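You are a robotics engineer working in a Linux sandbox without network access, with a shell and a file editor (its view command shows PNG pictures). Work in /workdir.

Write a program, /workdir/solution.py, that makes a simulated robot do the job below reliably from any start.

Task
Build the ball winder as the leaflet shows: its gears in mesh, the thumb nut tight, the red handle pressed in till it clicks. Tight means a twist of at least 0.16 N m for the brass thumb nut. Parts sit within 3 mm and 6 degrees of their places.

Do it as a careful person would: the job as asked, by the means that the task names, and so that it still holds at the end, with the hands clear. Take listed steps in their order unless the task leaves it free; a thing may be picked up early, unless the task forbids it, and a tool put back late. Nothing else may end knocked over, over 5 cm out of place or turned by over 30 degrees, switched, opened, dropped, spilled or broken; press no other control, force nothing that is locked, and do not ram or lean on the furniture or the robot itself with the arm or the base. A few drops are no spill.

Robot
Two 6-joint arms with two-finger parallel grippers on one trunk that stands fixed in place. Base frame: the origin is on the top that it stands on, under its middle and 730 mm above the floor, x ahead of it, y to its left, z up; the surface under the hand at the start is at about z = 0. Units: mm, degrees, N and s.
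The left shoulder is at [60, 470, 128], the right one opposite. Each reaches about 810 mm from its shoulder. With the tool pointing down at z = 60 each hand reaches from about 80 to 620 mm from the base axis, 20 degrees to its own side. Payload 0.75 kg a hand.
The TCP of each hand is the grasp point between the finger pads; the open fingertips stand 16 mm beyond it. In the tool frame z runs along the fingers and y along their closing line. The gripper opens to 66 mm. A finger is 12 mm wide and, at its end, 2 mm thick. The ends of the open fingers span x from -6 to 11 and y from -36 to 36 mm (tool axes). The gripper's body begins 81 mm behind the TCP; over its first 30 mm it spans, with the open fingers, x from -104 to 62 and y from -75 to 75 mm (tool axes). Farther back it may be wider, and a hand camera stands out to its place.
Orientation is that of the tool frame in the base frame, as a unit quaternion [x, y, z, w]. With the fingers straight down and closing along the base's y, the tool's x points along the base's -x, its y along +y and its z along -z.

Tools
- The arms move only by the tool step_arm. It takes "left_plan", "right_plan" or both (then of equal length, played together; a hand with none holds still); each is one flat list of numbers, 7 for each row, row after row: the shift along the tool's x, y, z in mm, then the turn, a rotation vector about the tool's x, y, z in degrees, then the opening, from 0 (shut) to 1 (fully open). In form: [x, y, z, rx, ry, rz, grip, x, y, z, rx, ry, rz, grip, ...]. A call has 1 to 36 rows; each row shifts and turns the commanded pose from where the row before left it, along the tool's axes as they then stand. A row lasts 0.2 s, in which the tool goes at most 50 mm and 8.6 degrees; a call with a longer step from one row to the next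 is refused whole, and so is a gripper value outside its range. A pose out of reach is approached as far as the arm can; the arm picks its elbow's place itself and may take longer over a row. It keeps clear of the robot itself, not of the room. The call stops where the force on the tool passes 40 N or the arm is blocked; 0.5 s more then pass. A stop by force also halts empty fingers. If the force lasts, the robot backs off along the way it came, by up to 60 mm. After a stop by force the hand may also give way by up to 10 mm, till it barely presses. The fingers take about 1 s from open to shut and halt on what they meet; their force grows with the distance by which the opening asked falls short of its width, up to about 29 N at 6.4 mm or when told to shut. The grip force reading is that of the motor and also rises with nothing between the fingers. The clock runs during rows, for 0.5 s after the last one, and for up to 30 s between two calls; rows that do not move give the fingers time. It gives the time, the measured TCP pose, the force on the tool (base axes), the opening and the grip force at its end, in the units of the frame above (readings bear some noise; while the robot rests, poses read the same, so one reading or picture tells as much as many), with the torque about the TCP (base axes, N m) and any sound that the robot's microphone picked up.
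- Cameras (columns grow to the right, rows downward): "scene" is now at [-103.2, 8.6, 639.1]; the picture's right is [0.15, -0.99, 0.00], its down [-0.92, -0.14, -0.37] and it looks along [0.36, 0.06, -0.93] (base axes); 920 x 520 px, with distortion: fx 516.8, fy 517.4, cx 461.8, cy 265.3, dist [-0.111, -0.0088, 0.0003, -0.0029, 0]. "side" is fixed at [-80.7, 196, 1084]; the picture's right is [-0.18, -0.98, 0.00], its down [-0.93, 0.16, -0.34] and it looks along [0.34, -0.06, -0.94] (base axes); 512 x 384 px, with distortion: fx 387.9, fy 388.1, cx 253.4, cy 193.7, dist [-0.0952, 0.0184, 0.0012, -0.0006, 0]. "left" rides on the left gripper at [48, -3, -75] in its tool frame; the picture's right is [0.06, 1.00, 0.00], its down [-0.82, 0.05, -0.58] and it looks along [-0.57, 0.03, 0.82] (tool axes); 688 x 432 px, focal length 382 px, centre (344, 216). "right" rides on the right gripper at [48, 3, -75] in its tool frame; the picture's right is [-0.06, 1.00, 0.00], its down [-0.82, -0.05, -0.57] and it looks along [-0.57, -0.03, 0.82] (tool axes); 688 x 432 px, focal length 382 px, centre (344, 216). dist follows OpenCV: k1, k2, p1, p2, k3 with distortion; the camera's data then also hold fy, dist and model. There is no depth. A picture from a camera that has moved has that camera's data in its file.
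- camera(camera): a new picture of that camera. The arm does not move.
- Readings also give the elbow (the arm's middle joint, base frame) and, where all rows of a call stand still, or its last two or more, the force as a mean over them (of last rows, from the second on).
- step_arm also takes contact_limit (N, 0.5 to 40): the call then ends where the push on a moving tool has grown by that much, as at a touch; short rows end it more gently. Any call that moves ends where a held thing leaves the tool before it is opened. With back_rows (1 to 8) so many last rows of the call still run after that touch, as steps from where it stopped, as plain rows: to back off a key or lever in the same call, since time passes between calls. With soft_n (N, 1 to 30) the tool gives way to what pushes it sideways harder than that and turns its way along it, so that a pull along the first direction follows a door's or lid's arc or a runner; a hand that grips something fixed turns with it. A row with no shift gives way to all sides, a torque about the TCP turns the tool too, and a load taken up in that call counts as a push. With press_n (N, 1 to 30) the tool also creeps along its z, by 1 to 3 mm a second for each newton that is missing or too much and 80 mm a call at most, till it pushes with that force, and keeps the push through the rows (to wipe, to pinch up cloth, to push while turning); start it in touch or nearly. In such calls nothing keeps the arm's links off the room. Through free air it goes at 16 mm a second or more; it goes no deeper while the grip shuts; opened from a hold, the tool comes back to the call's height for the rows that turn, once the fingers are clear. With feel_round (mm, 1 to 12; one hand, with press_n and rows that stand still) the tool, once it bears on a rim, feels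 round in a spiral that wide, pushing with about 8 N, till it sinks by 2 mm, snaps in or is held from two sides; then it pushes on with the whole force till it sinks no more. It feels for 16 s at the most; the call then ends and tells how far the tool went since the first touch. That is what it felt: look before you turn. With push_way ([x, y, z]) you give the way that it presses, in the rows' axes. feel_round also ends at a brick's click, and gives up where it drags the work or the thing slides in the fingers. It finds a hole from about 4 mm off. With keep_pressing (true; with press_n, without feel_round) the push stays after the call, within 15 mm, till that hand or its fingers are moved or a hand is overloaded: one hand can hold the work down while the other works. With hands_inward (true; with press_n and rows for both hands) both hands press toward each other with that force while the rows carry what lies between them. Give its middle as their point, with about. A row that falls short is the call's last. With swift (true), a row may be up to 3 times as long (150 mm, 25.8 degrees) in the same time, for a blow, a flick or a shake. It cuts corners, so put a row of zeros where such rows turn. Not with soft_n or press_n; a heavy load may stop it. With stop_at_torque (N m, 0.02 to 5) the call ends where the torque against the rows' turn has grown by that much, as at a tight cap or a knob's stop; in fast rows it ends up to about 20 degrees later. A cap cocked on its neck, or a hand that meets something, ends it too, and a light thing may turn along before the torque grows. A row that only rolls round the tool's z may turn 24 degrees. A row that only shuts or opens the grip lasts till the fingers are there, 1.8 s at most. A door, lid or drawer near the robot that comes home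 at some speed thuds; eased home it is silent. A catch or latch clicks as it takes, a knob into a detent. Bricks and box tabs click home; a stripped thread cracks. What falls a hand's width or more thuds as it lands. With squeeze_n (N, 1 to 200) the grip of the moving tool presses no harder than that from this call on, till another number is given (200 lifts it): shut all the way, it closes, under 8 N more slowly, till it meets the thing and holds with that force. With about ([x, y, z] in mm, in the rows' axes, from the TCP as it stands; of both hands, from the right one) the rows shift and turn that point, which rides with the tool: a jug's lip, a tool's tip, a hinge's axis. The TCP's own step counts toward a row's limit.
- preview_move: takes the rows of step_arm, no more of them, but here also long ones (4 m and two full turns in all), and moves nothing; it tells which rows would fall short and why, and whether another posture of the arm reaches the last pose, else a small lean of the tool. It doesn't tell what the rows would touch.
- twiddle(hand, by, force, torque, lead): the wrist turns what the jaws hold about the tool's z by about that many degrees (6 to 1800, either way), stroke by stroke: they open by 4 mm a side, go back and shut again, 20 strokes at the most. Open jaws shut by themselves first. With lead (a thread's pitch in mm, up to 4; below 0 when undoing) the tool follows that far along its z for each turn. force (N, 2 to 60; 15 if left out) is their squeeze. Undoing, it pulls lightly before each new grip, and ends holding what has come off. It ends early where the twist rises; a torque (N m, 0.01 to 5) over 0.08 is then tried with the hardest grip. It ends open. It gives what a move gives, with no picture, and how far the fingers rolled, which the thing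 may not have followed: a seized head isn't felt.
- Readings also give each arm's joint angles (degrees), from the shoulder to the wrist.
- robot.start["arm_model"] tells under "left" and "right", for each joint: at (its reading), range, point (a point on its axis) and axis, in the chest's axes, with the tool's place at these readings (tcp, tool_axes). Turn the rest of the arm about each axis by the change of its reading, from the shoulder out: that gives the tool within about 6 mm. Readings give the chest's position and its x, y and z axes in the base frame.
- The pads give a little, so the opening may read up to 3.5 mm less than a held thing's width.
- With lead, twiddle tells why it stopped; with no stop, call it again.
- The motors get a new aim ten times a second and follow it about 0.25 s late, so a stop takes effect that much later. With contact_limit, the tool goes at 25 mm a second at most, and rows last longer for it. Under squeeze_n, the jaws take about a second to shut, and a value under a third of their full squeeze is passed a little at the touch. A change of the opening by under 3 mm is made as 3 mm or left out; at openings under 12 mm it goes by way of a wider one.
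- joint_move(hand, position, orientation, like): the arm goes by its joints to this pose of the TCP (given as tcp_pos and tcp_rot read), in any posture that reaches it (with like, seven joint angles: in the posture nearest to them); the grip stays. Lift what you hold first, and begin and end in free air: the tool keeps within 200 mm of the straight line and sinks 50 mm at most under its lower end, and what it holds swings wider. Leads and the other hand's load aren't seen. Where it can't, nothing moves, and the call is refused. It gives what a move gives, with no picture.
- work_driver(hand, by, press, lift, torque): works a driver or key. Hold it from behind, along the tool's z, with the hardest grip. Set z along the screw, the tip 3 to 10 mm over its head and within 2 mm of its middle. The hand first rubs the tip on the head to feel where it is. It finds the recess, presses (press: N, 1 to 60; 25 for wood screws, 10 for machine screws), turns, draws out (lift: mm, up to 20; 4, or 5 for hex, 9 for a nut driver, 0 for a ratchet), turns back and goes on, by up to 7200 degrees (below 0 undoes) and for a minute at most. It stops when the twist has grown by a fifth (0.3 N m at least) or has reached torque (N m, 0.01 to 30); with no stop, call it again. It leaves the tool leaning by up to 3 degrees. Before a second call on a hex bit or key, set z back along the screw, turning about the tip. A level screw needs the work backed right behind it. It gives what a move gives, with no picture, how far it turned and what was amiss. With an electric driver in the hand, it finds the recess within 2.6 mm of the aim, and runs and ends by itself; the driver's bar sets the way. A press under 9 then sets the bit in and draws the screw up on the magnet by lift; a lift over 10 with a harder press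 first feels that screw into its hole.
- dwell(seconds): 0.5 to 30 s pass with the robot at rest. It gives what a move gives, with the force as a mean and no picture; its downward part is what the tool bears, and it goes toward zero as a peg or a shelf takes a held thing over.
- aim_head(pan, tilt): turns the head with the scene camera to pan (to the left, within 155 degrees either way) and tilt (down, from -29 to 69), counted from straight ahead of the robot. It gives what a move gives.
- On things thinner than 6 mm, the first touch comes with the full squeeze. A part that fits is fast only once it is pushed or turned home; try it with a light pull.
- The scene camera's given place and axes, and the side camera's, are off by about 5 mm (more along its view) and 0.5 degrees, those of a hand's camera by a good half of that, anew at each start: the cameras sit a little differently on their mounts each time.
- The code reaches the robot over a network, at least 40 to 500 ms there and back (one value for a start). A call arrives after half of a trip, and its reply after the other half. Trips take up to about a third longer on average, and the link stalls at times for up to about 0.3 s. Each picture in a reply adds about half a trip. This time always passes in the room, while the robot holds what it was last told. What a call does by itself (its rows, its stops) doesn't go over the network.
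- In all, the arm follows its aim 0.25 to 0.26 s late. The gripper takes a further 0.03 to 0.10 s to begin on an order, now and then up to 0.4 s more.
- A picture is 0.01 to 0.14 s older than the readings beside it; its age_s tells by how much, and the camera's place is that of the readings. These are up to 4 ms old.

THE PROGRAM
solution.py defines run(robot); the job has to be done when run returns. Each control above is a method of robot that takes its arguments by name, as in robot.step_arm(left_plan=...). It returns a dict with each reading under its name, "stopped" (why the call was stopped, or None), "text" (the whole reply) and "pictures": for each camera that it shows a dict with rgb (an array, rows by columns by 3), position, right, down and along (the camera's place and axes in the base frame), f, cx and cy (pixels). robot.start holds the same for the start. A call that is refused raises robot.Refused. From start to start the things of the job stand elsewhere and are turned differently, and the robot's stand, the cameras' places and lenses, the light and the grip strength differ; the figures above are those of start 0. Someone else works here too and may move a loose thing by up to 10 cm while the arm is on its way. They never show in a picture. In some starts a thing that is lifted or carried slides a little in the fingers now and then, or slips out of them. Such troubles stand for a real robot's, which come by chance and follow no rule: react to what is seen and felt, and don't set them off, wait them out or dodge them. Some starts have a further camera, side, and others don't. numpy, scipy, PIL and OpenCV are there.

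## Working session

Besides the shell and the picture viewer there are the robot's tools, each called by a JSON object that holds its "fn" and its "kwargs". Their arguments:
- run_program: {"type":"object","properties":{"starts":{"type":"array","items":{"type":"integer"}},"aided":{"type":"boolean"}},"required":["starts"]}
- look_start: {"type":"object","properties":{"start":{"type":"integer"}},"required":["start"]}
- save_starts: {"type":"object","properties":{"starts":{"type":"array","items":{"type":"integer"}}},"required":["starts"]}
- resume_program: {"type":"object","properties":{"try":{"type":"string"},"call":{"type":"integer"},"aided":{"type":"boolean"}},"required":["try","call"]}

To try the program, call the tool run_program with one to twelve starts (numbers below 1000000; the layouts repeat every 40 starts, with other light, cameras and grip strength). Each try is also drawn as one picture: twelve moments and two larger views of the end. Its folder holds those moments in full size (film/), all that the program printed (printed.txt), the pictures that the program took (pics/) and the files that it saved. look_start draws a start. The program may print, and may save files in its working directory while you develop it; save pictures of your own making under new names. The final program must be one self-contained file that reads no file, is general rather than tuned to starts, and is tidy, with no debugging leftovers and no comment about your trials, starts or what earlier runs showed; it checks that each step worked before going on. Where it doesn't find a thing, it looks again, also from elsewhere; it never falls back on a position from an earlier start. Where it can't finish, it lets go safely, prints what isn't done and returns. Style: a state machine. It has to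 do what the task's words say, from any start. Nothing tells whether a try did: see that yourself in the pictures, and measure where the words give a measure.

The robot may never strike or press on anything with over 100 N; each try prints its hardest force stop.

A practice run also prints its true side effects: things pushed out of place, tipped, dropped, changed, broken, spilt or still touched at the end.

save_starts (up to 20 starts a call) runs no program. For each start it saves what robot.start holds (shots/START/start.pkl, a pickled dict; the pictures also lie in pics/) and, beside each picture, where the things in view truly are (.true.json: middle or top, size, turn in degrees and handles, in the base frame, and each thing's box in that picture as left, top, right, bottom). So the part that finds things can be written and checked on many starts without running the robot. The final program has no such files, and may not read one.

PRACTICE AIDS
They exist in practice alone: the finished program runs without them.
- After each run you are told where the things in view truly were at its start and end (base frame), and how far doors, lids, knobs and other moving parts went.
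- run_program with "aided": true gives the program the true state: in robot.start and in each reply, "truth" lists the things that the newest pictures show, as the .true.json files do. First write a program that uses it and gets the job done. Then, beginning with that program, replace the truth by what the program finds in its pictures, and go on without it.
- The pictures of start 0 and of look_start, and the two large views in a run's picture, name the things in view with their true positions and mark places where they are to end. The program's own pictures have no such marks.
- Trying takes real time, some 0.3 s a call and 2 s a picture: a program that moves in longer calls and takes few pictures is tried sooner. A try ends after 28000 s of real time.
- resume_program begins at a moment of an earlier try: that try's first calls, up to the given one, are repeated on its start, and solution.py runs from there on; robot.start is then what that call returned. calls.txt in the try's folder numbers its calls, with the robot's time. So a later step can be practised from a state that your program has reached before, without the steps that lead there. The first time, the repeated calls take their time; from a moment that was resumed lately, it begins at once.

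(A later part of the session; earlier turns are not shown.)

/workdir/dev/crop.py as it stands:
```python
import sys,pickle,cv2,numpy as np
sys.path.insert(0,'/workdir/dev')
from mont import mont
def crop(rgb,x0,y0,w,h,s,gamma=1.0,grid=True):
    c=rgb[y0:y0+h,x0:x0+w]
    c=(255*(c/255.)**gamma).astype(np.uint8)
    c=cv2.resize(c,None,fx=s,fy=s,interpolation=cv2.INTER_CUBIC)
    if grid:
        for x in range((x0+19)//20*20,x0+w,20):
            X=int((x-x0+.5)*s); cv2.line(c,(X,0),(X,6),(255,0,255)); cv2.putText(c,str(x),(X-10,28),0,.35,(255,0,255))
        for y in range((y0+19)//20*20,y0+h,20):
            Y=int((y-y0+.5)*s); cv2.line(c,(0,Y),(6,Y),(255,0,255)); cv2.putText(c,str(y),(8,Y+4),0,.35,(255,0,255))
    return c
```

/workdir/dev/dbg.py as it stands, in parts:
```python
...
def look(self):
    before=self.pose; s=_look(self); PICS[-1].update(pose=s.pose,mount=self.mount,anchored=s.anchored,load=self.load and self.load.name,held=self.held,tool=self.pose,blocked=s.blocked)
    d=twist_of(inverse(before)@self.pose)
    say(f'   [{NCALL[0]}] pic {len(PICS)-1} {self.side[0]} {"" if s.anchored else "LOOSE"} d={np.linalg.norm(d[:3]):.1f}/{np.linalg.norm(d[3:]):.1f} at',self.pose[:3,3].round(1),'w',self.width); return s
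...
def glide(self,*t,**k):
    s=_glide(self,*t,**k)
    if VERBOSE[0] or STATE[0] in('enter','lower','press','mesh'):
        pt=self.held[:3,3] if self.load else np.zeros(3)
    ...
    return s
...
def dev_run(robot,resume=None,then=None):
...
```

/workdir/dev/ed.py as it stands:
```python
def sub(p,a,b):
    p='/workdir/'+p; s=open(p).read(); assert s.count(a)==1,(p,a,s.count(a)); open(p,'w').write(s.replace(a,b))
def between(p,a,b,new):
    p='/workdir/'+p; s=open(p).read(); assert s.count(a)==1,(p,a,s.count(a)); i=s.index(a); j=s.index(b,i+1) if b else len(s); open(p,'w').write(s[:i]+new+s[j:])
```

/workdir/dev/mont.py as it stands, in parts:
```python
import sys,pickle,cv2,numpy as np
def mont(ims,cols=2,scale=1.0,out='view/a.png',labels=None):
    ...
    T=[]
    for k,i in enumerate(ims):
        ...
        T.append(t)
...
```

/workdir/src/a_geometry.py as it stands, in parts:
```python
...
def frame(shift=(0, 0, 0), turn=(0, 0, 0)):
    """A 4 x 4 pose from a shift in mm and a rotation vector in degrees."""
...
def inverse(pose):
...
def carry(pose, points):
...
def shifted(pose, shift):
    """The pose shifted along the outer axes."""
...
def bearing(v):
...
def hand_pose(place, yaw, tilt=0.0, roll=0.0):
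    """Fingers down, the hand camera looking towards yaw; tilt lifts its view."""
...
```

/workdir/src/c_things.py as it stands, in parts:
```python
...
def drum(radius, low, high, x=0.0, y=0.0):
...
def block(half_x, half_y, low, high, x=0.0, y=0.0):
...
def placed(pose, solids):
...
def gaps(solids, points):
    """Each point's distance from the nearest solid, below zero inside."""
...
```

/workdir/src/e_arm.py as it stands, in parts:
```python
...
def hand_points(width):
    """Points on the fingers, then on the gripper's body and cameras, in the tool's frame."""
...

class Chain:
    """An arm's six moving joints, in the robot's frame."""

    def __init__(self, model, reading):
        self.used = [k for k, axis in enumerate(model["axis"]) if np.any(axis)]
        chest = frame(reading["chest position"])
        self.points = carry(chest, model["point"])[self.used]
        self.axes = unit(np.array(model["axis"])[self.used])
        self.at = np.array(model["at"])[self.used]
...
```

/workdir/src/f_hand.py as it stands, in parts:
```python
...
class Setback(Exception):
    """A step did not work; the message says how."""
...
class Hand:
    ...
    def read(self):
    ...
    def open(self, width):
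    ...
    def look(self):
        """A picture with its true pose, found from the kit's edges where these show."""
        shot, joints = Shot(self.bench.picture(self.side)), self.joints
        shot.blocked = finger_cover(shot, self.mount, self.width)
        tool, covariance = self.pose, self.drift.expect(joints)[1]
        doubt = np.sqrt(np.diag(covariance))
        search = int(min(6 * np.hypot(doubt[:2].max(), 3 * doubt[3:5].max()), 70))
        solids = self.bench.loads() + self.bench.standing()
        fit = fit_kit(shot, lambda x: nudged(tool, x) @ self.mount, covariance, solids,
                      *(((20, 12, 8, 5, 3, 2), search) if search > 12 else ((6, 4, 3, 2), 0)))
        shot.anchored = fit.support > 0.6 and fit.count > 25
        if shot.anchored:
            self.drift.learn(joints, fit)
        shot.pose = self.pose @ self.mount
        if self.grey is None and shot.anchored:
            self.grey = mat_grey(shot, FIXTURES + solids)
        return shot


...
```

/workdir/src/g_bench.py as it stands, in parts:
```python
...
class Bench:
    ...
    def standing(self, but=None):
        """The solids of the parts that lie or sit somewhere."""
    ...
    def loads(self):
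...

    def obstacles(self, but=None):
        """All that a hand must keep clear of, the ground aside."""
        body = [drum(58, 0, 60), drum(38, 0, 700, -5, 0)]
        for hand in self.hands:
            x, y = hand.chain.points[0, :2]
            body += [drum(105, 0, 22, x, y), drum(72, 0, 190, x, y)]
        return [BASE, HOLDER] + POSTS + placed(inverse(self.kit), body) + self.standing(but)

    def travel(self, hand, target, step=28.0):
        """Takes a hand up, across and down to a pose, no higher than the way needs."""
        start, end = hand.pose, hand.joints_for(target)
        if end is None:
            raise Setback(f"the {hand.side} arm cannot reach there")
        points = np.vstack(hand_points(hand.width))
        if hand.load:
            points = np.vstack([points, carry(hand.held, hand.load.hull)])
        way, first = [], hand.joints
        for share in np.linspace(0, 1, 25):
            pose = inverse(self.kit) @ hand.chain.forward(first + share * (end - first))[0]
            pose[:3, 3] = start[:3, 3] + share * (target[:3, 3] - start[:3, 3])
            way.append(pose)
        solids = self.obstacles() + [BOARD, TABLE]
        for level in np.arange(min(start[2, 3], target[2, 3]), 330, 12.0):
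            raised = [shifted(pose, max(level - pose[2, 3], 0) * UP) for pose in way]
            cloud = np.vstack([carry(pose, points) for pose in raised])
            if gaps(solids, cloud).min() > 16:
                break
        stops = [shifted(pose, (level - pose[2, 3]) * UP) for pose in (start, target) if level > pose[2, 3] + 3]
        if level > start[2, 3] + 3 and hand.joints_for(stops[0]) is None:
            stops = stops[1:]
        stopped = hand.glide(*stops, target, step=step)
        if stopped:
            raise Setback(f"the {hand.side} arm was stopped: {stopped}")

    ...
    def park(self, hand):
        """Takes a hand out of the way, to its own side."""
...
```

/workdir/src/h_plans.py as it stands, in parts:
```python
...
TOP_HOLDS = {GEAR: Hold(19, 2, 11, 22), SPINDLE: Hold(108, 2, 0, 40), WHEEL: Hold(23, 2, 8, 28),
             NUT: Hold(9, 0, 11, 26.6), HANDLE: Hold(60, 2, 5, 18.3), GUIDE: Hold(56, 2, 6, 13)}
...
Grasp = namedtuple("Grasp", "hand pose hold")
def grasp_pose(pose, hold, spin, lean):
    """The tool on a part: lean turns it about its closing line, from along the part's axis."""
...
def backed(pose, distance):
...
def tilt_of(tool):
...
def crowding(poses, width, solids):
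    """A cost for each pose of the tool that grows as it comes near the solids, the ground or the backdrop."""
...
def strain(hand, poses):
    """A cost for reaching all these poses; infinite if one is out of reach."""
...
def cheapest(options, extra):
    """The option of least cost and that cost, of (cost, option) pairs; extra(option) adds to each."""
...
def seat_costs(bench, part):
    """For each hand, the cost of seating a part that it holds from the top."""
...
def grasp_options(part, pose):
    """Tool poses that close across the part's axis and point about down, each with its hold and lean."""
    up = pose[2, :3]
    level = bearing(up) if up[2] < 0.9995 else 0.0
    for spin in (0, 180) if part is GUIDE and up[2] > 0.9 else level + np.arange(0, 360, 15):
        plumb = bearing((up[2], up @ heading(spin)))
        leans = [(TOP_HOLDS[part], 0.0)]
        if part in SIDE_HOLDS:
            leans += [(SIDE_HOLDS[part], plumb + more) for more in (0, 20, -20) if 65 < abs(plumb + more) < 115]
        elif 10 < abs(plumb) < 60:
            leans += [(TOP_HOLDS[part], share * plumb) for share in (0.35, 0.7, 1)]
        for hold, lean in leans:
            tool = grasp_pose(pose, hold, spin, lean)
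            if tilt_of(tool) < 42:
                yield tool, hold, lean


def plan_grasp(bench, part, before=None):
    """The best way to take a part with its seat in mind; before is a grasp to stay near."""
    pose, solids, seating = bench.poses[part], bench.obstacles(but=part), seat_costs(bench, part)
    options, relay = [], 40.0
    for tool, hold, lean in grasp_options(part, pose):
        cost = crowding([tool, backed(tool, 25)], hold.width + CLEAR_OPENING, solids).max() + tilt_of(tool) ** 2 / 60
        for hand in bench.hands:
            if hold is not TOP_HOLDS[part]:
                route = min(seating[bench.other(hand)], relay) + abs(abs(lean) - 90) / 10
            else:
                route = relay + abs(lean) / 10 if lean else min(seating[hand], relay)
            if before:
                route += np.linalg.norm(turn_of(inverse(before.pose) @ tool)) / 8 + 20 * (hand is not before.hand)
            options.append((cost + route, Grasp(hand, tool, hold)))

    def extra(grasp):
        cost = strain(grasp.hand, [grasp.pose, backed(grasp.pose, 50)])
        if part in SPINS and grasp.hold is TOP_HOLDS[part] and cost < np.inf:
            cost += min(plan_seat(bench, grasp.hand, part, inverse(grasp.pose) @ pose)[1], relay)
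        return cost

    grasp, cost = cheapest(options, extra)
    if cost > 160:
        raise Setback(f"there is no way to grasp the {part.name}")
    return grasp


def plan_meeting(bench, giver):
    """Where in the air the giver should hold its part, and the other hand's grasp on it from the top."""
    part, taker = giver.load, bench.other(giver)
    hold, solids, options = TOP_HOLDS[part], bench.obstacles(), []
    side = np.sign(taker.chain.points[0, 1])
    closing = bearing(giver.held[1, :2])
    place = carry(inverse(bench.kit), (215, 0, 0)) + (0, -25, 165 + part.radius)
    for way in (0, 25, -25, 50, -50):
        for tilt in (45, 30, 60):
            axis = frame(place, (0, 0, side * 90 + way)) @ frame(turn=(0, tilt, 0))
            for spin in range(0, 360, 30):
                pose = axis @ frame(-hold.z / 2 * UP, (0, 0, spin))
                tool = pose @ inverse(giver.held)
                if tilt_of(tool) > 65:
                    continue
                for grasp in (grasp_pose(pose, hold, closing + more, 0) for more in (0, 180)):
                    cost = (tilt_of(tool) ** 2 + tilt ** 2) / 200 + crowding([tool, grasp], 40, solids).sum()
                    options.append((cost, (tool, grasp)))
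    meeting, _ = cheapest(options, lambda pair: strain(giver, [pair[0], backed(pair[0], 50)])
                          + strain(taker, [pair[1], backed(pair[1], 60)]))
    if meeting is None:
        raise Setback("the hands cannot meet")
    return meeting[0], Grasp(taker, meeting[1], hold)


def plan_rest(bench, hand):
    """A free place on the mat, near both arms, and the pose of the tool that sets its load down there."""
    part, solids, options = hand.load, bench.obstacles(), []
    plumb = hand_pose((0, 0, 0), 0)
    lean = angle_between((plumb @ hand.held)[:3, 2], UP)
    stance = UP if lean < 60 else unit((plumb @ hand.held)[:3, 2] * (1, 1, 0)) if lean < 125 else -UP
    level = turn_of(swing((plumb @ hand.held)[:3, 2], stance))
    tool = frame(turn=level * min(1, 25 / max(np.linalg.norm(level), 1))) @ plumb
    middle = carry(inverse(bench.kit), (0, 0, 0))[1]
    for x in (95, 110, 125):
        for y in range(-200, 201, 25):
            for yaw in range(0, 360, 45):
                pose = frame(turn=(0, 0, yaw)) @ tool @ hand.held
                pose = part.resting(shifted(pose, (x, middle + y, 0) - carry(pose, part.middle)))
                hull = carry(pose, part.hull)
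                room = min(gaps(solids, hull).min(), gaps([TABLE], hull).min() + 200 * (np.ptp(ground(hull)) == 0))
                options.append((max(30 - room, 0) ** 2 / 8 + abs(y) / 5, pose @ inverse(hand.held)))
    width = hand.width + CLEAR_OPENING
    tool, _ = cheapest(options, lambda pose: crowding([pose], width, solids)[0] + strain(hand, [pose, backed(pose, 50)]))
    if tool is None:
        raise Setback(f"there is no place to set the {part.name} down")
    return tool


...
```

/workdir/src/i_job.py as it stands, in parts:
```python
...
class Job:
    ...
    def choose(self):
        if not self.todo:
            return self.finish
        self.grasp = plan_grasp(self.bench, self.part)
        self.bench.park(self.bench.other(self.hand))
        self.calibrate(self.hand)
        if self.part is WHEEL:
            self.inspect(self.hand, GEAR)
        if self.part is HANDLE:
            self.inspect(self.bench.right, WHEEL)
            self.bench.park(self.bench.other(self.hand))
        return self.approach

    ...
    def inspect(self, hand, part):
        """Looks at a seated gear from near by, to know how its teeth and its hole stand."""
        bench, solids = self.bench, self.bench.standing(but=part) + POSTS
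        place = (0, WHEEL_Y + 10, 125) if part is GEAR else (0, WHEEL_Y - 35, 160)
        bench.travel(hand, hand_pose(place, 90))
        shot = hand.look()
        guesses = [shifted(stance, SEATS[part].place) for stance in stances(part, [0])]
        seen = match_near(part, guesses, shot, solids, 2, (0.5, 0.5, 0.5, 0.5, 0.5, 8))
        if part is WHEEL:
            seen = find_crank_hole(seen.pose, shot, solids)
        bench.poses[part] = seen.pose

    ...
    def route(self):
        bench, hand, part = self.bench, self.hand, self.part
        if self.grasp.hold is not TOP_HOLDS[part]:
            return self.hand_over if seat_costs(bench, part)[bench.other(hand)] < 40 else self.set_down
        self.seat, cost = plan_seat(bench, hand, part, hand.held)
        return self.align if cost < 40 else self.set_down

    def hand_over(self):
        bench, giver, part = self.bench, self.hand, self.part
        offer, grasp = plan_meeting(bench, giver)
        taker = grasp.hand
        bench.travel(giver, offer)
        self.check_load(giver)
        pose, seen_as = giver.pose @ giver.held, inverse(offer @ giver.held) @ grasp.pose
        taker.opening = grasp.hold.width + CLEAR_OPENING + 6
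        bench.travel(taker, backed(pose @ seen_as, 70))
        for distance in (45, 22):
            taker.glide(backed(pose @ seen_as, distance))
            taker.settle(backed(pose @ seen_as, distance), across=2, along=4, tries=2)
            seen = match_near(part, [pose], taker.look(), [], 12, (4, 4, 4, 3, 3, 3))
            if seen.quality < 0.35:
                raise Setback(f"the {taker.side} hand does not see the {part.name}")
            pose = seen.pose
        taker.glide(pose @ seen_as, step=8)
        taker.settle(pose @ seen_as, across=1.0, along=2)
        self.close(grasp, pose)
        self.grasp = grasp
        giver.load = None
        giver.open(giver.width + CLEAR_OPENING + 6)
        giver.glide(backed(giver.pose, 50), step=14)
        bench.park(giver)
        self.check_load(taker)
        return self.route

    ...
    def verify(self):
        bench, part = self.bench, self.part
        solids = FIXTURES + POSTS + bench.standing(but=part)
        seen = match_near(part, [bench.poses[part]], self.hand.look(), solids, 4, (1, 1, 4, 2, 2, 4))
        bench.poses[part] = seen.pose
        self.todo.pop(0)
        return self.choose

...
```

View /workdir/runs/013_start0/film.png

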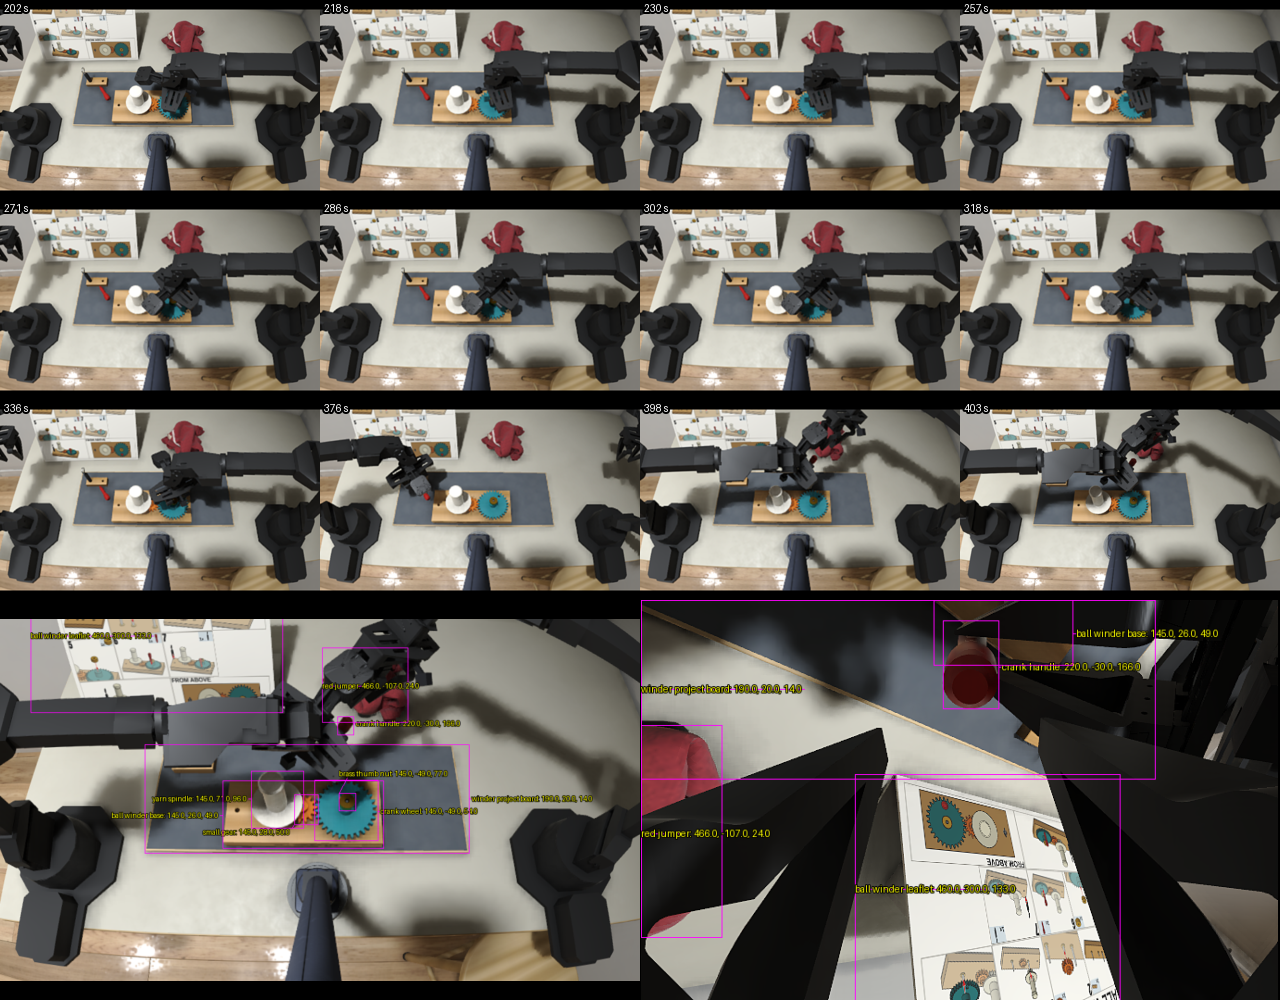

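```bash
cd /workdir; python3 - <<'E'
exec(open('/workdir/dev/ed.py').read())
sub('src/e_arm.py','class Chain:','''HAND_BODY = [block(26, 77, -130, -79), block(11, 27, -97, -68, 53), block(42, 27, -145, -86, -64), drum(50, -240, -125)]


def hand_gap(tool, other, width):
    """The least gap between two hands in these poses."""
    (fingers, body), link = hand_points(width), inverse(tool) @ other
    points = np.vstack([fingers, body])
    between = np.linalg.norm(carry(link, fingers)[:, None] - fingers, axis=2).min()
    return min(between + 10, gaps(HAND_BODY, carry(link, points)).min(), gaps(HAND_BODY, carry(inverse(link), points)).min())


class Chain:''')
E
cat > /tmp/t.py <<'E'
exec(open('/workdir/dev/base.py').read())
for part in (HANDLE,):
  for lean in (60,70,80,90,100,110,120,-60,-70,-80,-90,-100,-110,-120):
    g=grasp_pose(np.eye(4),SIDE_HOLDS[part],0,lean)
    print(lean,'cam to knob' if g[2,0]>0 else 'rear to knob',[round(min(hand_gap(g,backed(grasp_pose(np.eye(4),TOP_HOLDS[part],s,0),d),40) for d in (0,20,45))) for s in range(0,360,30)])
E
python3 /tmp/t.py
```

```text
60 cam to knob [10, 1, -9, -5, -8, 3, 3, 3, -8, -5, -9, 1]
70 cam to knob [22, 9, 4, 9, 6, 13, 21, 13, 6, 9, 4, 9]
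80 cam to knob [25, 22, 17, 22, 19, 22, 24, 22, 19, 22, 17, 22]
90 cam to knob [26, 25, 25, 31, 26, 25, 26, 25, 26, 31, 25, 25]
100 cam to knob [28, 27, 28, 33, 28, 27, 28, 27, 28, 33, 28, 27]
110 cam to knob [28, 28, 30, 36, 31, 28, 28, 28, 31, 36, 30, 28]
120 cam to knob [27, 28, 32, 37, 32, 28, 27, 28, 32, 37, 32, 28]
-60 rear to knob [-23, -19, -22, -25, -19, -22, -27, -22, -19, -25, -22, -19]
-70 rear to knob [-4, -9, -13, -17, -13, -11, -19, -11, -13, -17, -13, -9]
-80 rear to knob [17, 13, 1, 2, -1, 2, -2, 2, -1, 2, 1, 13]
-90 rear to knob [24, 22, 23, 24, 22, 18, 18, 18, 22, 24, 23, 22]
-100 rear to knob [26, 26, 26, 32, 26, 26, 27, 26, 26, 32, 26, 26]
-110 rear to knob [28, 28, 29, 34, 29, 28, 28, 28, 29, 34, 29, 28]
-120 rear to knob [27, 28, 31, 36, 31, 28, 27, 28, 31, 36, 31, 28]
```

```bash
cd /workdir; python3 dev/show.py 013 "[11,12,14,16,17,18]" 3 0.8
```

```text
(no output)
```

View /workdir/view/a.png

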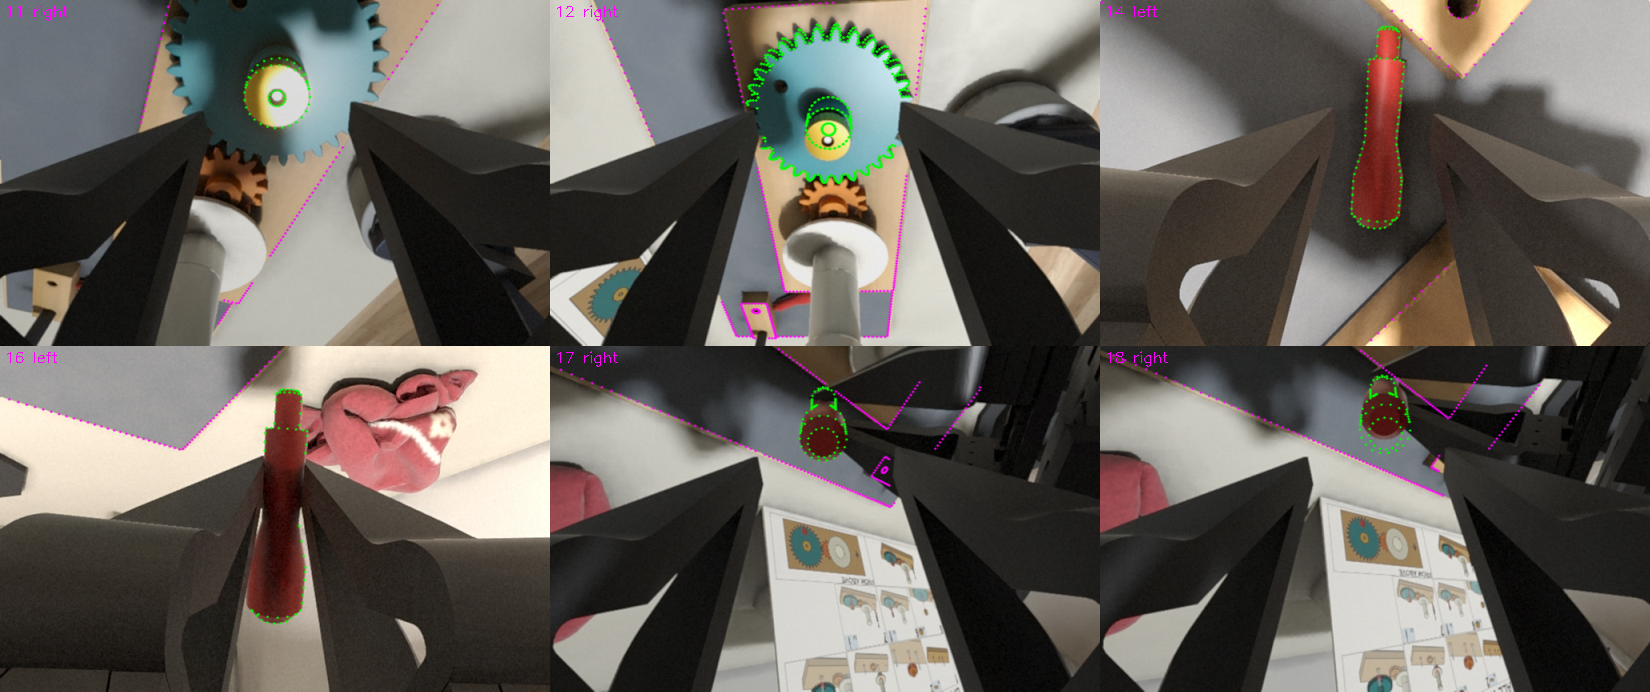

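```bash
cd /workdir; python3 - <<'E'
exec(open('/workdir/dev/ed.py').read())
between('src/e_arm.py','HAND_BODY = [','class Chain:','''def hand_solids(width):
    """Rough solids of the fingers, then of the gripper's body, cameras and wrist, in the tool's frame."""
    fingers = [block(half, thick, low, high, 2, side * (width / 2 + thick))
               for side in (1, -1) for half, thick, low, high in ((8, 4, -4, 16), (16, 9, -35, -4), (27, 14, -80, -35))]
    return fingers + [block(26, 77, -130, -79), block(11, 27, -97, -68, 53), block(42, 27, -145, -86, -64),
                      drum(50, -240, -125)]


def hand_gap(link, width):
    """The least gap between two hands, fingers against fingers aside; link is one's pose in the other's frame."""
    points, body = np.vstack(hand_points(width)), hand_solids(width)[6:]
    return min(gaps(body, carry(pose, points)).min() for pose in (link, inverse(link)))


''')
between('src/h_plans.py','def plan_meeting(','def plan_rest','''def takeovers(part, held):
    """The other hand's grasps from the top on a part held like this, in the part's frame, with their costs."""
    tools = [grasp_pose(np.eye(4), TOP_HOLDS[part], spin, 0) for spin in bearing(held[1, :2]) + np.arange(0, 360, 45)]
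    gap = [min(hand_gap(held @ backed(tool, distance), 40) for distance in (0, 25, 50)) for tool in tools]
    return [(max(26 - least, 0) ** 2 / 4, tool) for least, tool in zip(gap, tools)]


def plan_meeting(bench, giver):
    """Where in the air the giver should hold its part, and the other hand's grasp on it from the top."""
    part, taker = giver.load, bench.other(giver)
    hold, solids, options = TOP_HOLDS[part], bench.obstacles(), []
    place = carry(inverse(bench.kit), (215, 0, 0)) + (0, -15, 165 + part.radius)
    grasps = [(cost, tool) for cost, tool in takeovers(part, giver.held) if cost < 30]
    for way in np.sign(taker.chain.points[0, 1]) * 90 + np.array([0, 25, -25, 50, -50]):
        for tilt in (45, 30, 60):
            for spin in range(0, 360, 20):
                pose = frame(place, way * UP) @ frame(turn=(0, tilt, 0)) @ frame(-hold.z / 2 * UP, spin * UP)
                offer = pose @ inverse(giver.held)
                if tilt_of(offer) < 70:
                    options += [(cost + (tilt_of(offer) ** 2 + tilt ** 2) / 200, (offer, pose @ tool)) for cost, tool in grasps]
    meeting, _ = cheapest(options, lambda pair: crowding(pair, 40, solids).sum() + strain(giver, [pair[0], backed(pair[0], 60)])
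                          + strain(taker, [pair[1], backed(pair[1], 70)]))
    if meeting is None:
        raise Setback("the hands cannot meet")
    return meeting[0], Grasp(taker, meeting[1], hold)


''')
sub('src/h_plans.py','''        for hand in bench.hands:
            if hold is not TOP_HOLDS[part]:
                route = min(seating[bench.other(hand)], relay) + abs(abs(lean) - 90) / 10
''','''        passing = hold is not TOP_HOLDS[part] and min(cost for cost, _ in takeovers(part, inverse(tool) @ pose))
        for hand in bench.hands:
            if hold is not TOP_HOLDS[part]:
                route = min(seating[bench.other(hand)] + passing, relay)
''')
sub('src/h_plans.py','''for more in (0, 20, -20) if 65 < abs(plumb + more) < 115]''','''for more in (0, 12, -12, 25, -25) if 60 < abs(plumb + more) < 125]''')
sub('src/g_bench.py','''    def obstacles(self, but=None):''','''    def beside(self, hand):
        """The solids of the other hand."""
        other = self.other(hand)
        return placed(other.pose, hand_solids(other.width))

    def obstacles(self, but=None):''')
sub('src/g_bench.py','solids = self.obstacles() + [BOARD, TABLE]','solids = self.obstacles() + self.beside(hand) + [BOARD, TABLE]')
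sub('src/f_hand.py','solids = self.bench.loads() + self.bench.standing()','solids = self.bench.loads() + self.bench.standing() + self.bench.beside(self)')
sub('src/i_job.py','''            return self.hand_over if seat_costs(bench, part)[bench.other(hand)] < 40 else self.set_down''','''            passing = min(cost for cost, _ in takeovers(part, hand.held))
            return self.hand_over if passing < 30 and seat_costs(bench, part)[bench.other(hand)] < 40 else self.set_down''')
sub('src/i_job.py','taker.look(), [], 12, (4, 4, 4, 3, 3, 3))','taker.look(), bench.beside(taker), 12, (4, 4, 4, 3, 3, 3))')
sub('src/i_job.py','''        giver.glide(backed(giver.pose, 50), step=14)
''','''        giver.glide(backed(giver.pose, 60), step=14)
        giver.glide(shifted(giver.pose, (0, 0.15 * giver.chain.points[0, 1], 0)))
''')
sub('src/i_job.py','''        if self.part is HANDLE:
            self.inspect(self.bench.right, WHEEL)
            self.bench.park(self.bench.other(self.hand))
        return self.approach''','''        return self.approach''')
sub('src/i_job.py','''        self.todo.pop(0)
''','''        if part is NUT:
            self.inspect(self.hand, WHEEL)
        self.todo.pop(0)
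''')
sub('src/i_job.py','''        place = (0, WHEEL_Y + 10, 125) if part is GEAR else (0, WHEEL_Y - 35, 160)
        bench.travel(hand, hand_pose(place, 90))''','''        side = 1 if hand is bench.left else -1
        bench.travel(hand, hand_pose((0, WHEEL_Y + 10, 125), 90) if part is GEAR else hand_pose((0, WHEEL_Y + side * 32, 150), -side * 90))''')
E
cat > solution.py <<'E'
exec(open('/workdir/dev/base.py').read()); exec(open('/workdir/dev/dbg.py').read())
def run(robot): dev_run(robot,('013',202,'verify'))
E
python3 dev/t_plan.py "[0,1,6,7]"
```

```text
 0 hole q0.00 |r t0 c0 s2 |l t0 c0 s0 |r t0 c0 s2 |r t0 c0 s0 |l t12 c8 meet44/30 s2 |l t0 c0 s14 2s
 1 hole q0.00 |l t0 c0 s0 |l t0 c0 s0 |r t0 c0 s2 |r t0 c0 s0 |l t12 c2 meet42/30 s1 |l t0 c0 s14 2s
 6 hole q0.00 |l t0 c0 s0 |l t0 c0 s0 |r t0 c0 s2 |r t0 c0 s0 | there is no way to grasp the handle |l t0 c0 s14 2s
 7 hole q0.00 |l t0 c0 s0 |l t0 c0 s0 |r t0 c0 s0 |r t0 c0 s0 |l t12 c61 meet50/45 s0 |l t0 c0 s14 2s
```

{"fn": "resume_program", "kwargs": {"try": "013_start0", "call": 202}}

```text
start 0: the program ran to its end; ended at 447 s after 59 calls; force stops 0; side effects: bw guide is still touched; picture: runs/014_start0/film.png
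truly, at the start (base frame, mm): small gear middle [258.0, -145.0, 20.0], turned 78.0 degrees; yarn spindle middle [124.0, 282.0, 67.0], turned 71.0 degrees; crank wheel middle [150.0, -205.0, 24.0], turned -90.0 degrees; yarn guide middle [250.0, 270.0, 63.0], turned -90.0 degrees; brass thumb nut middle [234.0, -64.0, 16.0], turned -77.0 degrees; crank handle middle [203.0, 212.0, 17.0], turned 112.0 degrees; ball winder leaflet middle [460.0, 300.0, 133.0], turned -90.0 degrees; red jumper middle [466.0, -107.0, 24.0], its own corners (two of the hem, then the upper outer ends) [[479.0, -11.0, 5.0], [554.0, -193.0, 3.0], [491.0, -150.0, 8.0], [411.0, -112.0, 3.0]], the middle of its top edge [532.0, -83.0, 1.0], 20% lying open
truly, at the end (base frame, mm): small gear middle [145.0, 29.0, 50.0], turned 77.0 degrees; yarn spindle middle [145.0, 71.0, 96.0], turned 85.0 degrees; crank wheel middle [144.0, -49.0, 54.0], turned -29.0 degrees; yarn guide middle [149.0, 146.0, 110.0], turned -90.0 degrees; brass thumb nut middle [145.0, -49.0, 77.0], turned -14.0 degrees; crank handle middle [177.0, -66.0, 76.0], turned 119.0 degrees; ball winder base middle [145.0, 26.0, 49.0], turned -90.0 degrees; winder project board middle [190.0, 20.0, 14.0], turned -90.0 degrees; ball winder leaflet middle [460.0, 300.0, 133.0], turned -90.0 degrees; red jumper middle [466.0, -107.0, 24.0], its own corners (two of the hem, then the upper outer ends) [[479.0, -11.0, 5.0], [554.0, -193.0, 3.0], [491.0, -150.0, 8.0], [411.0, -112.0, 3.0]], the middle of its top edge [532.0, -83.0, 1.0], 20% lying open
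align: the yarn guide does not show in the fingers
```

```bash
cd /workdir && wc -l src/*.py && cat src/0_head.py src/a_geometry.py src/b_edges.py
```

```text
   16 src/0_head.py
   69 src/a_geometry.py
  217 src/b_edges.py
  155 src/c_things.py
  218 src/d_sight.py
  104 src/e_arm.py
  213 src/f_hand.py
   88 src/g_bench.py
  200 src/h_plans.py
  326 src/i_job.py
 1606 total
"""Builds the ball winder: gear, spindle, crank wheel, thumb nut, handle and yarn guide.

Lengths are in mm and angles in degrees. Poses are 4 x 4 matrices in the kit's frame, whose
origin lies on the table under the middle of the winder's base, with y along the base.
"""
from collections import namedtuple
from functools import cached_property

import cv2
import numpy as np
from scipy.linalg import block_diag
from scipy.spatial.transform import Rotation

UP = np.array([0.0, 0.0, 1.0])
FULL_OPENING = 66.0
TIGHT_TWIST = 0.16
# ---------------------------------------------------------------- poses

def unit(v):
    v = np.asarray(v, float)
    return v / np.maximum(np.linalg.norm(v, axis=-1, keepdims=True), 1e-12)


def frame(shift=(0, 0, 0), turn=(0, 0, 0)):
    """A 4 x 4 pose from a shift in mm and a rotation vector in degrees."""
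    pose = np.eye(4)
    pose[:3, :3] = cv2.Rodrigues(np.radians(np.asarray(turn, float)))[0]
    pose[:3, 3] = shift
    return pose


def inverse(pose):
    back = np.eye(4)
    back[:3, :3] = pose[:3, :3].T
    back[:3, 3] = -pose[:3, :3].T @ pose[:3, 3]
    return back


def carry(pose, points):
    return np.asarray(points, float) @ pose[:3, :3].T + pose[:3, 3]


def turn_of(pose):
    return Rotation.from_matrix(pose[:3, :3]).as_rotvec(degrees=True)


def twist_of(pose):
    return np.r_[pose[:3, 3], turn_of(pose)]


def nudged(pose, twist):
    """The pose shifted and turned along its own axes."""
    return pose @ frame(twist[:3], twist[3:])


def shifted(pose, shift):
    """The pose shifted along the outer axes."""
    return frame(shift) @ pose


def wrap(angle, period=360.0):
    return (angle + period / 2) % period - period / 2


def bearing(v):
    return float(np.degrees(np.arctan2(v[1], v[0])))


def heading(angle):
    return np.array([np.cos(np.radians(angle)), np.sin(np.radians(angle)), 0.0])


def angle_between(a, b):
    return float(np.degrees(np.arccos(np.clip(unit(a) @ unit(b), -1, 1))))


def swing(a, b):
    """The shortest turn that takes direction a to direction b."""
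    return frame(turn=unit(np.cross(a, b)) * angle_between(a, b))


def hand_pose(place, yaw, tilt=0.0, roll=0.0):
    """Fingers down, the hand camera looking towards yaw; tilt lifts its view."""
    return (frame(place, (0, 0, yaw)) @ frame(turn=(0, -tilt, 0))
            @ frame(turn=(roll, 0, 0)) @ np.diag([-1.0, 1, -1, 1]))
# ---------------------------------------------------------------- outlines
# An outline is an array with a row for each sample of an edge: its point, its
# direction, the way out of the face, and the face's colour against what is
# beside it (all zero: any contrast will do).

ANY = (0.0, 0.0, 0.0)
DARK = (-0.58, -0.58, -0.58)
LIGHT = (0.58, 0.58, 0.58)
WARM = (0.62, 0.15, -0.77)
TEAL = (-0.82, 0.38, 0.44)
RED = (0.82, -0.41, -0.41)
ORANGE = (0.72, -0.05, -0.69)
WHITE = (0.1, 0.4, 0.9)


def samples(points, along, out, tone):
    return np.hstack([np.broadcast_to(np.asarray(column, float), np.shape(points))
                      for column in (points, along, out, tone)])


def line(a, b, out, tone, step=4.0):
    a, b = np.asarray(a, float), np.asarray(b, float)
    count = max(int(np.linalg.norm(b - a) / step), 1)
    share = (np.arange(count)[:, None] + 0.5) / count
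    return samples(a + share * (b - a), unit(b - a), out, tone)


def ring(centre, radius, tone, count=24):
    angle = np.arange(count) * 2 * np.pi / count
    out = np.c_[np.cos(angle), np.sin(angle), 0 * angle]
    return samples(np.asarray(centre, float) + radius * out, np.cross(UP, out), out, tone)


def rectangle(half_x, half_y, z, tone, step=4.0):
    corners = np.array([[half_x, half_y, z], [-half_x, half_y, z],
                        [-half_x, -half_y, z], [half_x, -half_y, z]])
    return np.vstack([line(a, b, unit(np.cross(b - a, UP)), tone, step)
                      for a, b in zip(corners, np.roll(corners, -1, 0))])


def flanks(eye, low, high, tone, step=3.0, axis=(0.0, 0.0)):
    """The two outlines of a cone from low to high, each (radius, z), seen from eye."""
    (r0, z0), (r1, z1) = low, high
    foot = np.array([axis[0], axis[1], 0.0])
    eye = eye - foot
    radius = r0 + (r1 - r0) * (eye[2] - z0) / (z1 - z0)
    distance = np.hypot(eye[0], eye[1])
    if abs(radius) > 0.9 * distance:
        return np.zeros((0, 12))
    spread = np.degrees(np.arccos(radius / distance))
    outs = [heading(bearing(eye) + side * spread) for side in (-1, 1)]
    return np.vstack([line(foot + r0 * out + z0 * UP, foot + r1 * out + z1 * UP, out, tone, step)
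                      for out in outs])


def moved(pose, outline):
    turned = outline[:, :9].reshape(-1, 3, 3) @ pose[:3, :3].T
    turned[:, 0] += pose[:3, 3]
    return np.hstack([turned.reshape(-1, 9), outline[:, 9:]])


class Shot:
    """A picture with its lens; `blocked` marks the pixels that the fingers cover."""

    def __init__(self, picture):
        self.rgb = cv2.GaussianBlur(picture["rgb"].astype(np.float32), (0, 0), 0.7)
        self.height, self.width = self.rgb.shape[:2]
        self.focal = np.array([picture["f"], picture.get("fy", picture["f"])], float)
        self.centre = np.array([picture["cx"], picture["cy"]], float) - 0.5
        self.dist = np.asarray(picture.get("dist", np.zeros(5)), float)
        u, _, v = np.linalg.svd(np.c_[picture["right"], picture["down"], picture["along"]])
        self.pose = frame(picture["position"])
        self.pose[:3, :3] = u @ v
        self.blocked = np.zeros((self.height, self.width), np.uint8)
        self.anchored = False

    def project(self, points):
        """Pixels of points given in the camera's own frame."""
        flat = points[..., :2] / np.maximum(points[..., 2:], 5.0)
        if self.dist.any():
            k1, k2, p1, p2, k3 = self.dist
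            x, y = flat[..., 0], flat[..., 1]
            r2 = np.minimum(x * x + y * y, 1.6)
            gain = 1 + r2 * (k1 + r2 * (k2 + r2 * k3))
            flat = np.stack([x * gain + 2 * p1 * x * y + p2 * (r2 + 2 * x * x),
                             y * gain + p1 * (r2 + 2 * y * y) + 2 * p2 * x * y], -1)
        return flat * self.focal + self.centre

    def pixels(self, points):
        return self.project(carry(inverse(self.pose), points))

    def rays(self, pixels):
        flat = (np.asarray(pixels, float).reshape(-1, 1, 2) - self.centre) / self.focal
        flat = cv2.undistortPoints(flat, np.eye(3), self.dist).reshape(-1, 2)
        return np.c_[flat, np.ones(len(flat))] @ self.pose[:3, :3].T

    def on_level(self, pixels, z):
        rays, eye = self.rays(pixels), self.pose[:3, 3]
        return eye + rays * ((z - eye[2]) / np.minimum(rays[:, 2], -0.05))[:, None]

    def sees(self, points, margin=3):
        u, v = np.round(self.project(points)).astype(int).T
        seen = ((points[:, 2] > 20) & (u >= margin) & (u < self.width - margin)
                & (v >= margin) & (v < self.height - margin))
        seen[seen] = self.blocked[v[seen], u[seen]] == 0
        return seen

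    def colours(self, pixels):
        grid = pixels.reshape(len(pixels), -1, 2).astype(np.float32)
        found = cv2.remap(self.rgb, grid, None, cv2.INTER_LINEAR, borderMode=cv2.BORDER_REPLICATE)
        return found.reshape(pixels.shape[:-1] + (3,))

    def across(self, outline):
        """Pixels of an outline (camera frame), with the normals that point out of its faces."""
        at = self.project(outline[:, :3])
        along = unit(self.project(outline[:, :3] + 0.1 * outline[:, 3:6]) - at)
        out = self.project(outline[:, :3] + 0.1 * outline[:, 6:9]) - at
        normal = np.c_[along[:, 1], -along[:, 0]]
        return at, normal * np.where(np.sum(normal * out, 1) < 0, -1, 1)[:, None]

    def contrast(self, outline, reach):
        """How well each offset along the normals shows the edge, and the colour steps there."""
        at, normal = self.across(outline)
        steps = np.arange(-reach - 2, reach + 3)[None, :, None]
        track = at[:, None] + steps * normal[:, None]
        side = np.c_[-normal[:, 1], normal[:, 0]][:, None]
        colour = sum(self.colours(track + k * side) for k in (-1.3, 0, 1.3)) / 3
        level = np.log(colour + 10)
        rise = level[:, :-2] - level[:, 2:]
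        tone = outline[:, None, 9:]
        score = np.where(tone.any(2), np.sum(rise * tone, 2), 0.6 * np.linalg.norm(rise, axis=2))
        return at, normal, score, colour[:, :-2] - colour[:, 2:]

    def seek(self, outline, reach):
        """For each sample: the nearest edge's pixel, the normal, and how clear it is (0 to 1)."""
        at, normal, score, steps = self.contrast(outline, reach)
        rows = np.arange(len(at))
        offsets = np.arange(-reach, reach + 1)
        peaks = (score[:, 1:-1] >= score[:, :-2]) & (score[:, 1:-1] >= score[:, 2:])
        best = np.argmax(score[:, 1:-1] * peaks * np.exp(-0.5 * (offsets / (0.7 * reach)) ** 2), 1) + 1
        clear = np.clip((score[rows, best] - 0.025) / 0.06, 0, 1) * peaks[rows, best - 1]
        slope = np.sum(steps * unit(steps[rows, best])[:, None], 2)
        near = np.clip(best[:, None] + np.arange(-1, 2), 1, 2 * reach + 1)
        best = near[rows, np.argmax(slope[rows[:, None], near], 1)]
        before, top, after = (slope[rows, best + k] for k in (-1, 0, 1))
        fine = np.clip(0.5 * (after - before) / np.maximum(2 * top - before - after, 1e-3), -0.7, 0.7)
        return at + (best - reach - 1 + fine)[:, None] * normal, normal, clear

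    def best_shift(self, outline, reach):
        """The shift in pixels that lays an outline best on the picture's edges, and its score."""
        outline = outline[::1 + len(outline) // 150]
        at, normal = self.across(outline)
        offsets = np.arange(-reach, reach + 1, 1 + reach // 12)
        u = np.clip(np.round(at[:, :1]).astype(int) + offsets, 0, self.width - 1)
        v = np.clip(np.round(at[:, 1:]).astype(int) + offsets, 0, self.height - 1)
        slope = self.slope[v[:, :, None], u[:, None, :]]
        weights = (-outline[:, 9:, None] * normal[:, None, :]).reshape(-1, 6).astype(np.float32)
        votes = np.tanh(np.einsum("nvuk,nk->nvu", slope, weights) / 0.1).mean(0)
        votes = votes * (1 - 0.05 * (offsets[:, None] ** 2 + offsets ** 2) / reach ** 2)
        row, column = np.unravel_index(np.argmax(votes), votes.shape)
        return np.array([offsets[column], offsets[row]], float), float(votes[row, column])

    @cached_property
    def slope(self):
        level = cv2.GaussianBlur(np.log(self.rgb + 10), (0, 0), 1.5)
        slope = np.stack([cv2.Sobel(level, cv2.CV_32F, 1, 0), cv2.Sobel(level, cv2.CV_32F, 0, 1)], -1) / 4
        slope[self.blocked > 0] = 0
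        return slope.reshape(self.height, self.width, 6)


def slopes(function, x, step=0.05):
    """A function's value at x and its Jacobian."""
    value = function(x)
    return value, np.stack([(function(x + step * e) - value) / step for e in np.eye(len(x))], -1)


Fit = namedtuple("Fit", "x covariance support count evidence")


def fit_outlines(views, covariance, reaches=(8, 5, 3, 2), search=0):
    """Finds the parameters x (zero before, with this covariance) that lay outlines on edges.

    A view is (shot, place, outline): place(x) is a thing's pose in the camera's frame, and
    outline(pose) gives its unhidden samples. With search, each view is first slid over the picture.
    """
    prior = np.linalg.inv(covariance)
    x = np.zeros(len(prior))
    for reach in ([0] if search else []) + list(reaches):
        rows, misses, clears = [], [], []
        for shot, place, outline in views:
            pose = place(x)
            own = outline(pose)
            own = own[shot.sees(carry(pose, own[:, :3]))]
            if len(own) < 4:
                continue
            at, jacobian = slopes(lambda y: shot.project(carry(place(y), own[:, :3])), x)
            if reach:
                target, normal, clear = shot.seek(moved(pose, own), reach)
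                rows.append(np.einsum("ni,nik->nk", normal, jacobian))
                misses.append(np.sum((target - at) * normal, 1))
                clears.append(clear)
            else:
                shift, _ = shot.best_shift(moved(pose, own), search)
                rows.append(jacobian.reshape(-1, len(x)))
                misses.append(np.tile(shift, len(own)))
                clears.append(np.full(2 * len(own), 1.0 / len(own)))
        if not rows:
            return Fit(x, np.asarray(covariance), 0.0, 0, np.zeros_like(prior))
        rows, misses, clears = np.vstack(rows), np.concatenate(misses), np.concatenate(clears)
        step = np.zeros(len(x))
        for scale in (max(reach, 1) * np.array([1.0, 0.6, 0.4, 0.3, 0.25]) if reach else [1e3]):
            weight = clears / (1 + ((misses - rows @ step) / scale) ** 2) ** 2 / max(reach / 3, 1) ** 2
            evidence = rows.T @ (rows * weight[:, None])
            step = np.linalg.solve(evidence + prior, rows.T @ (weight * misses) - prior @ x)
        x = x + step
    count = float(np.sum(clears * (np.abs(misses - rows @ step) < 1.0)))
    return Fit(x, np.linalg.inv(evidence + prior), count / len(clears), count, evidence)
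```

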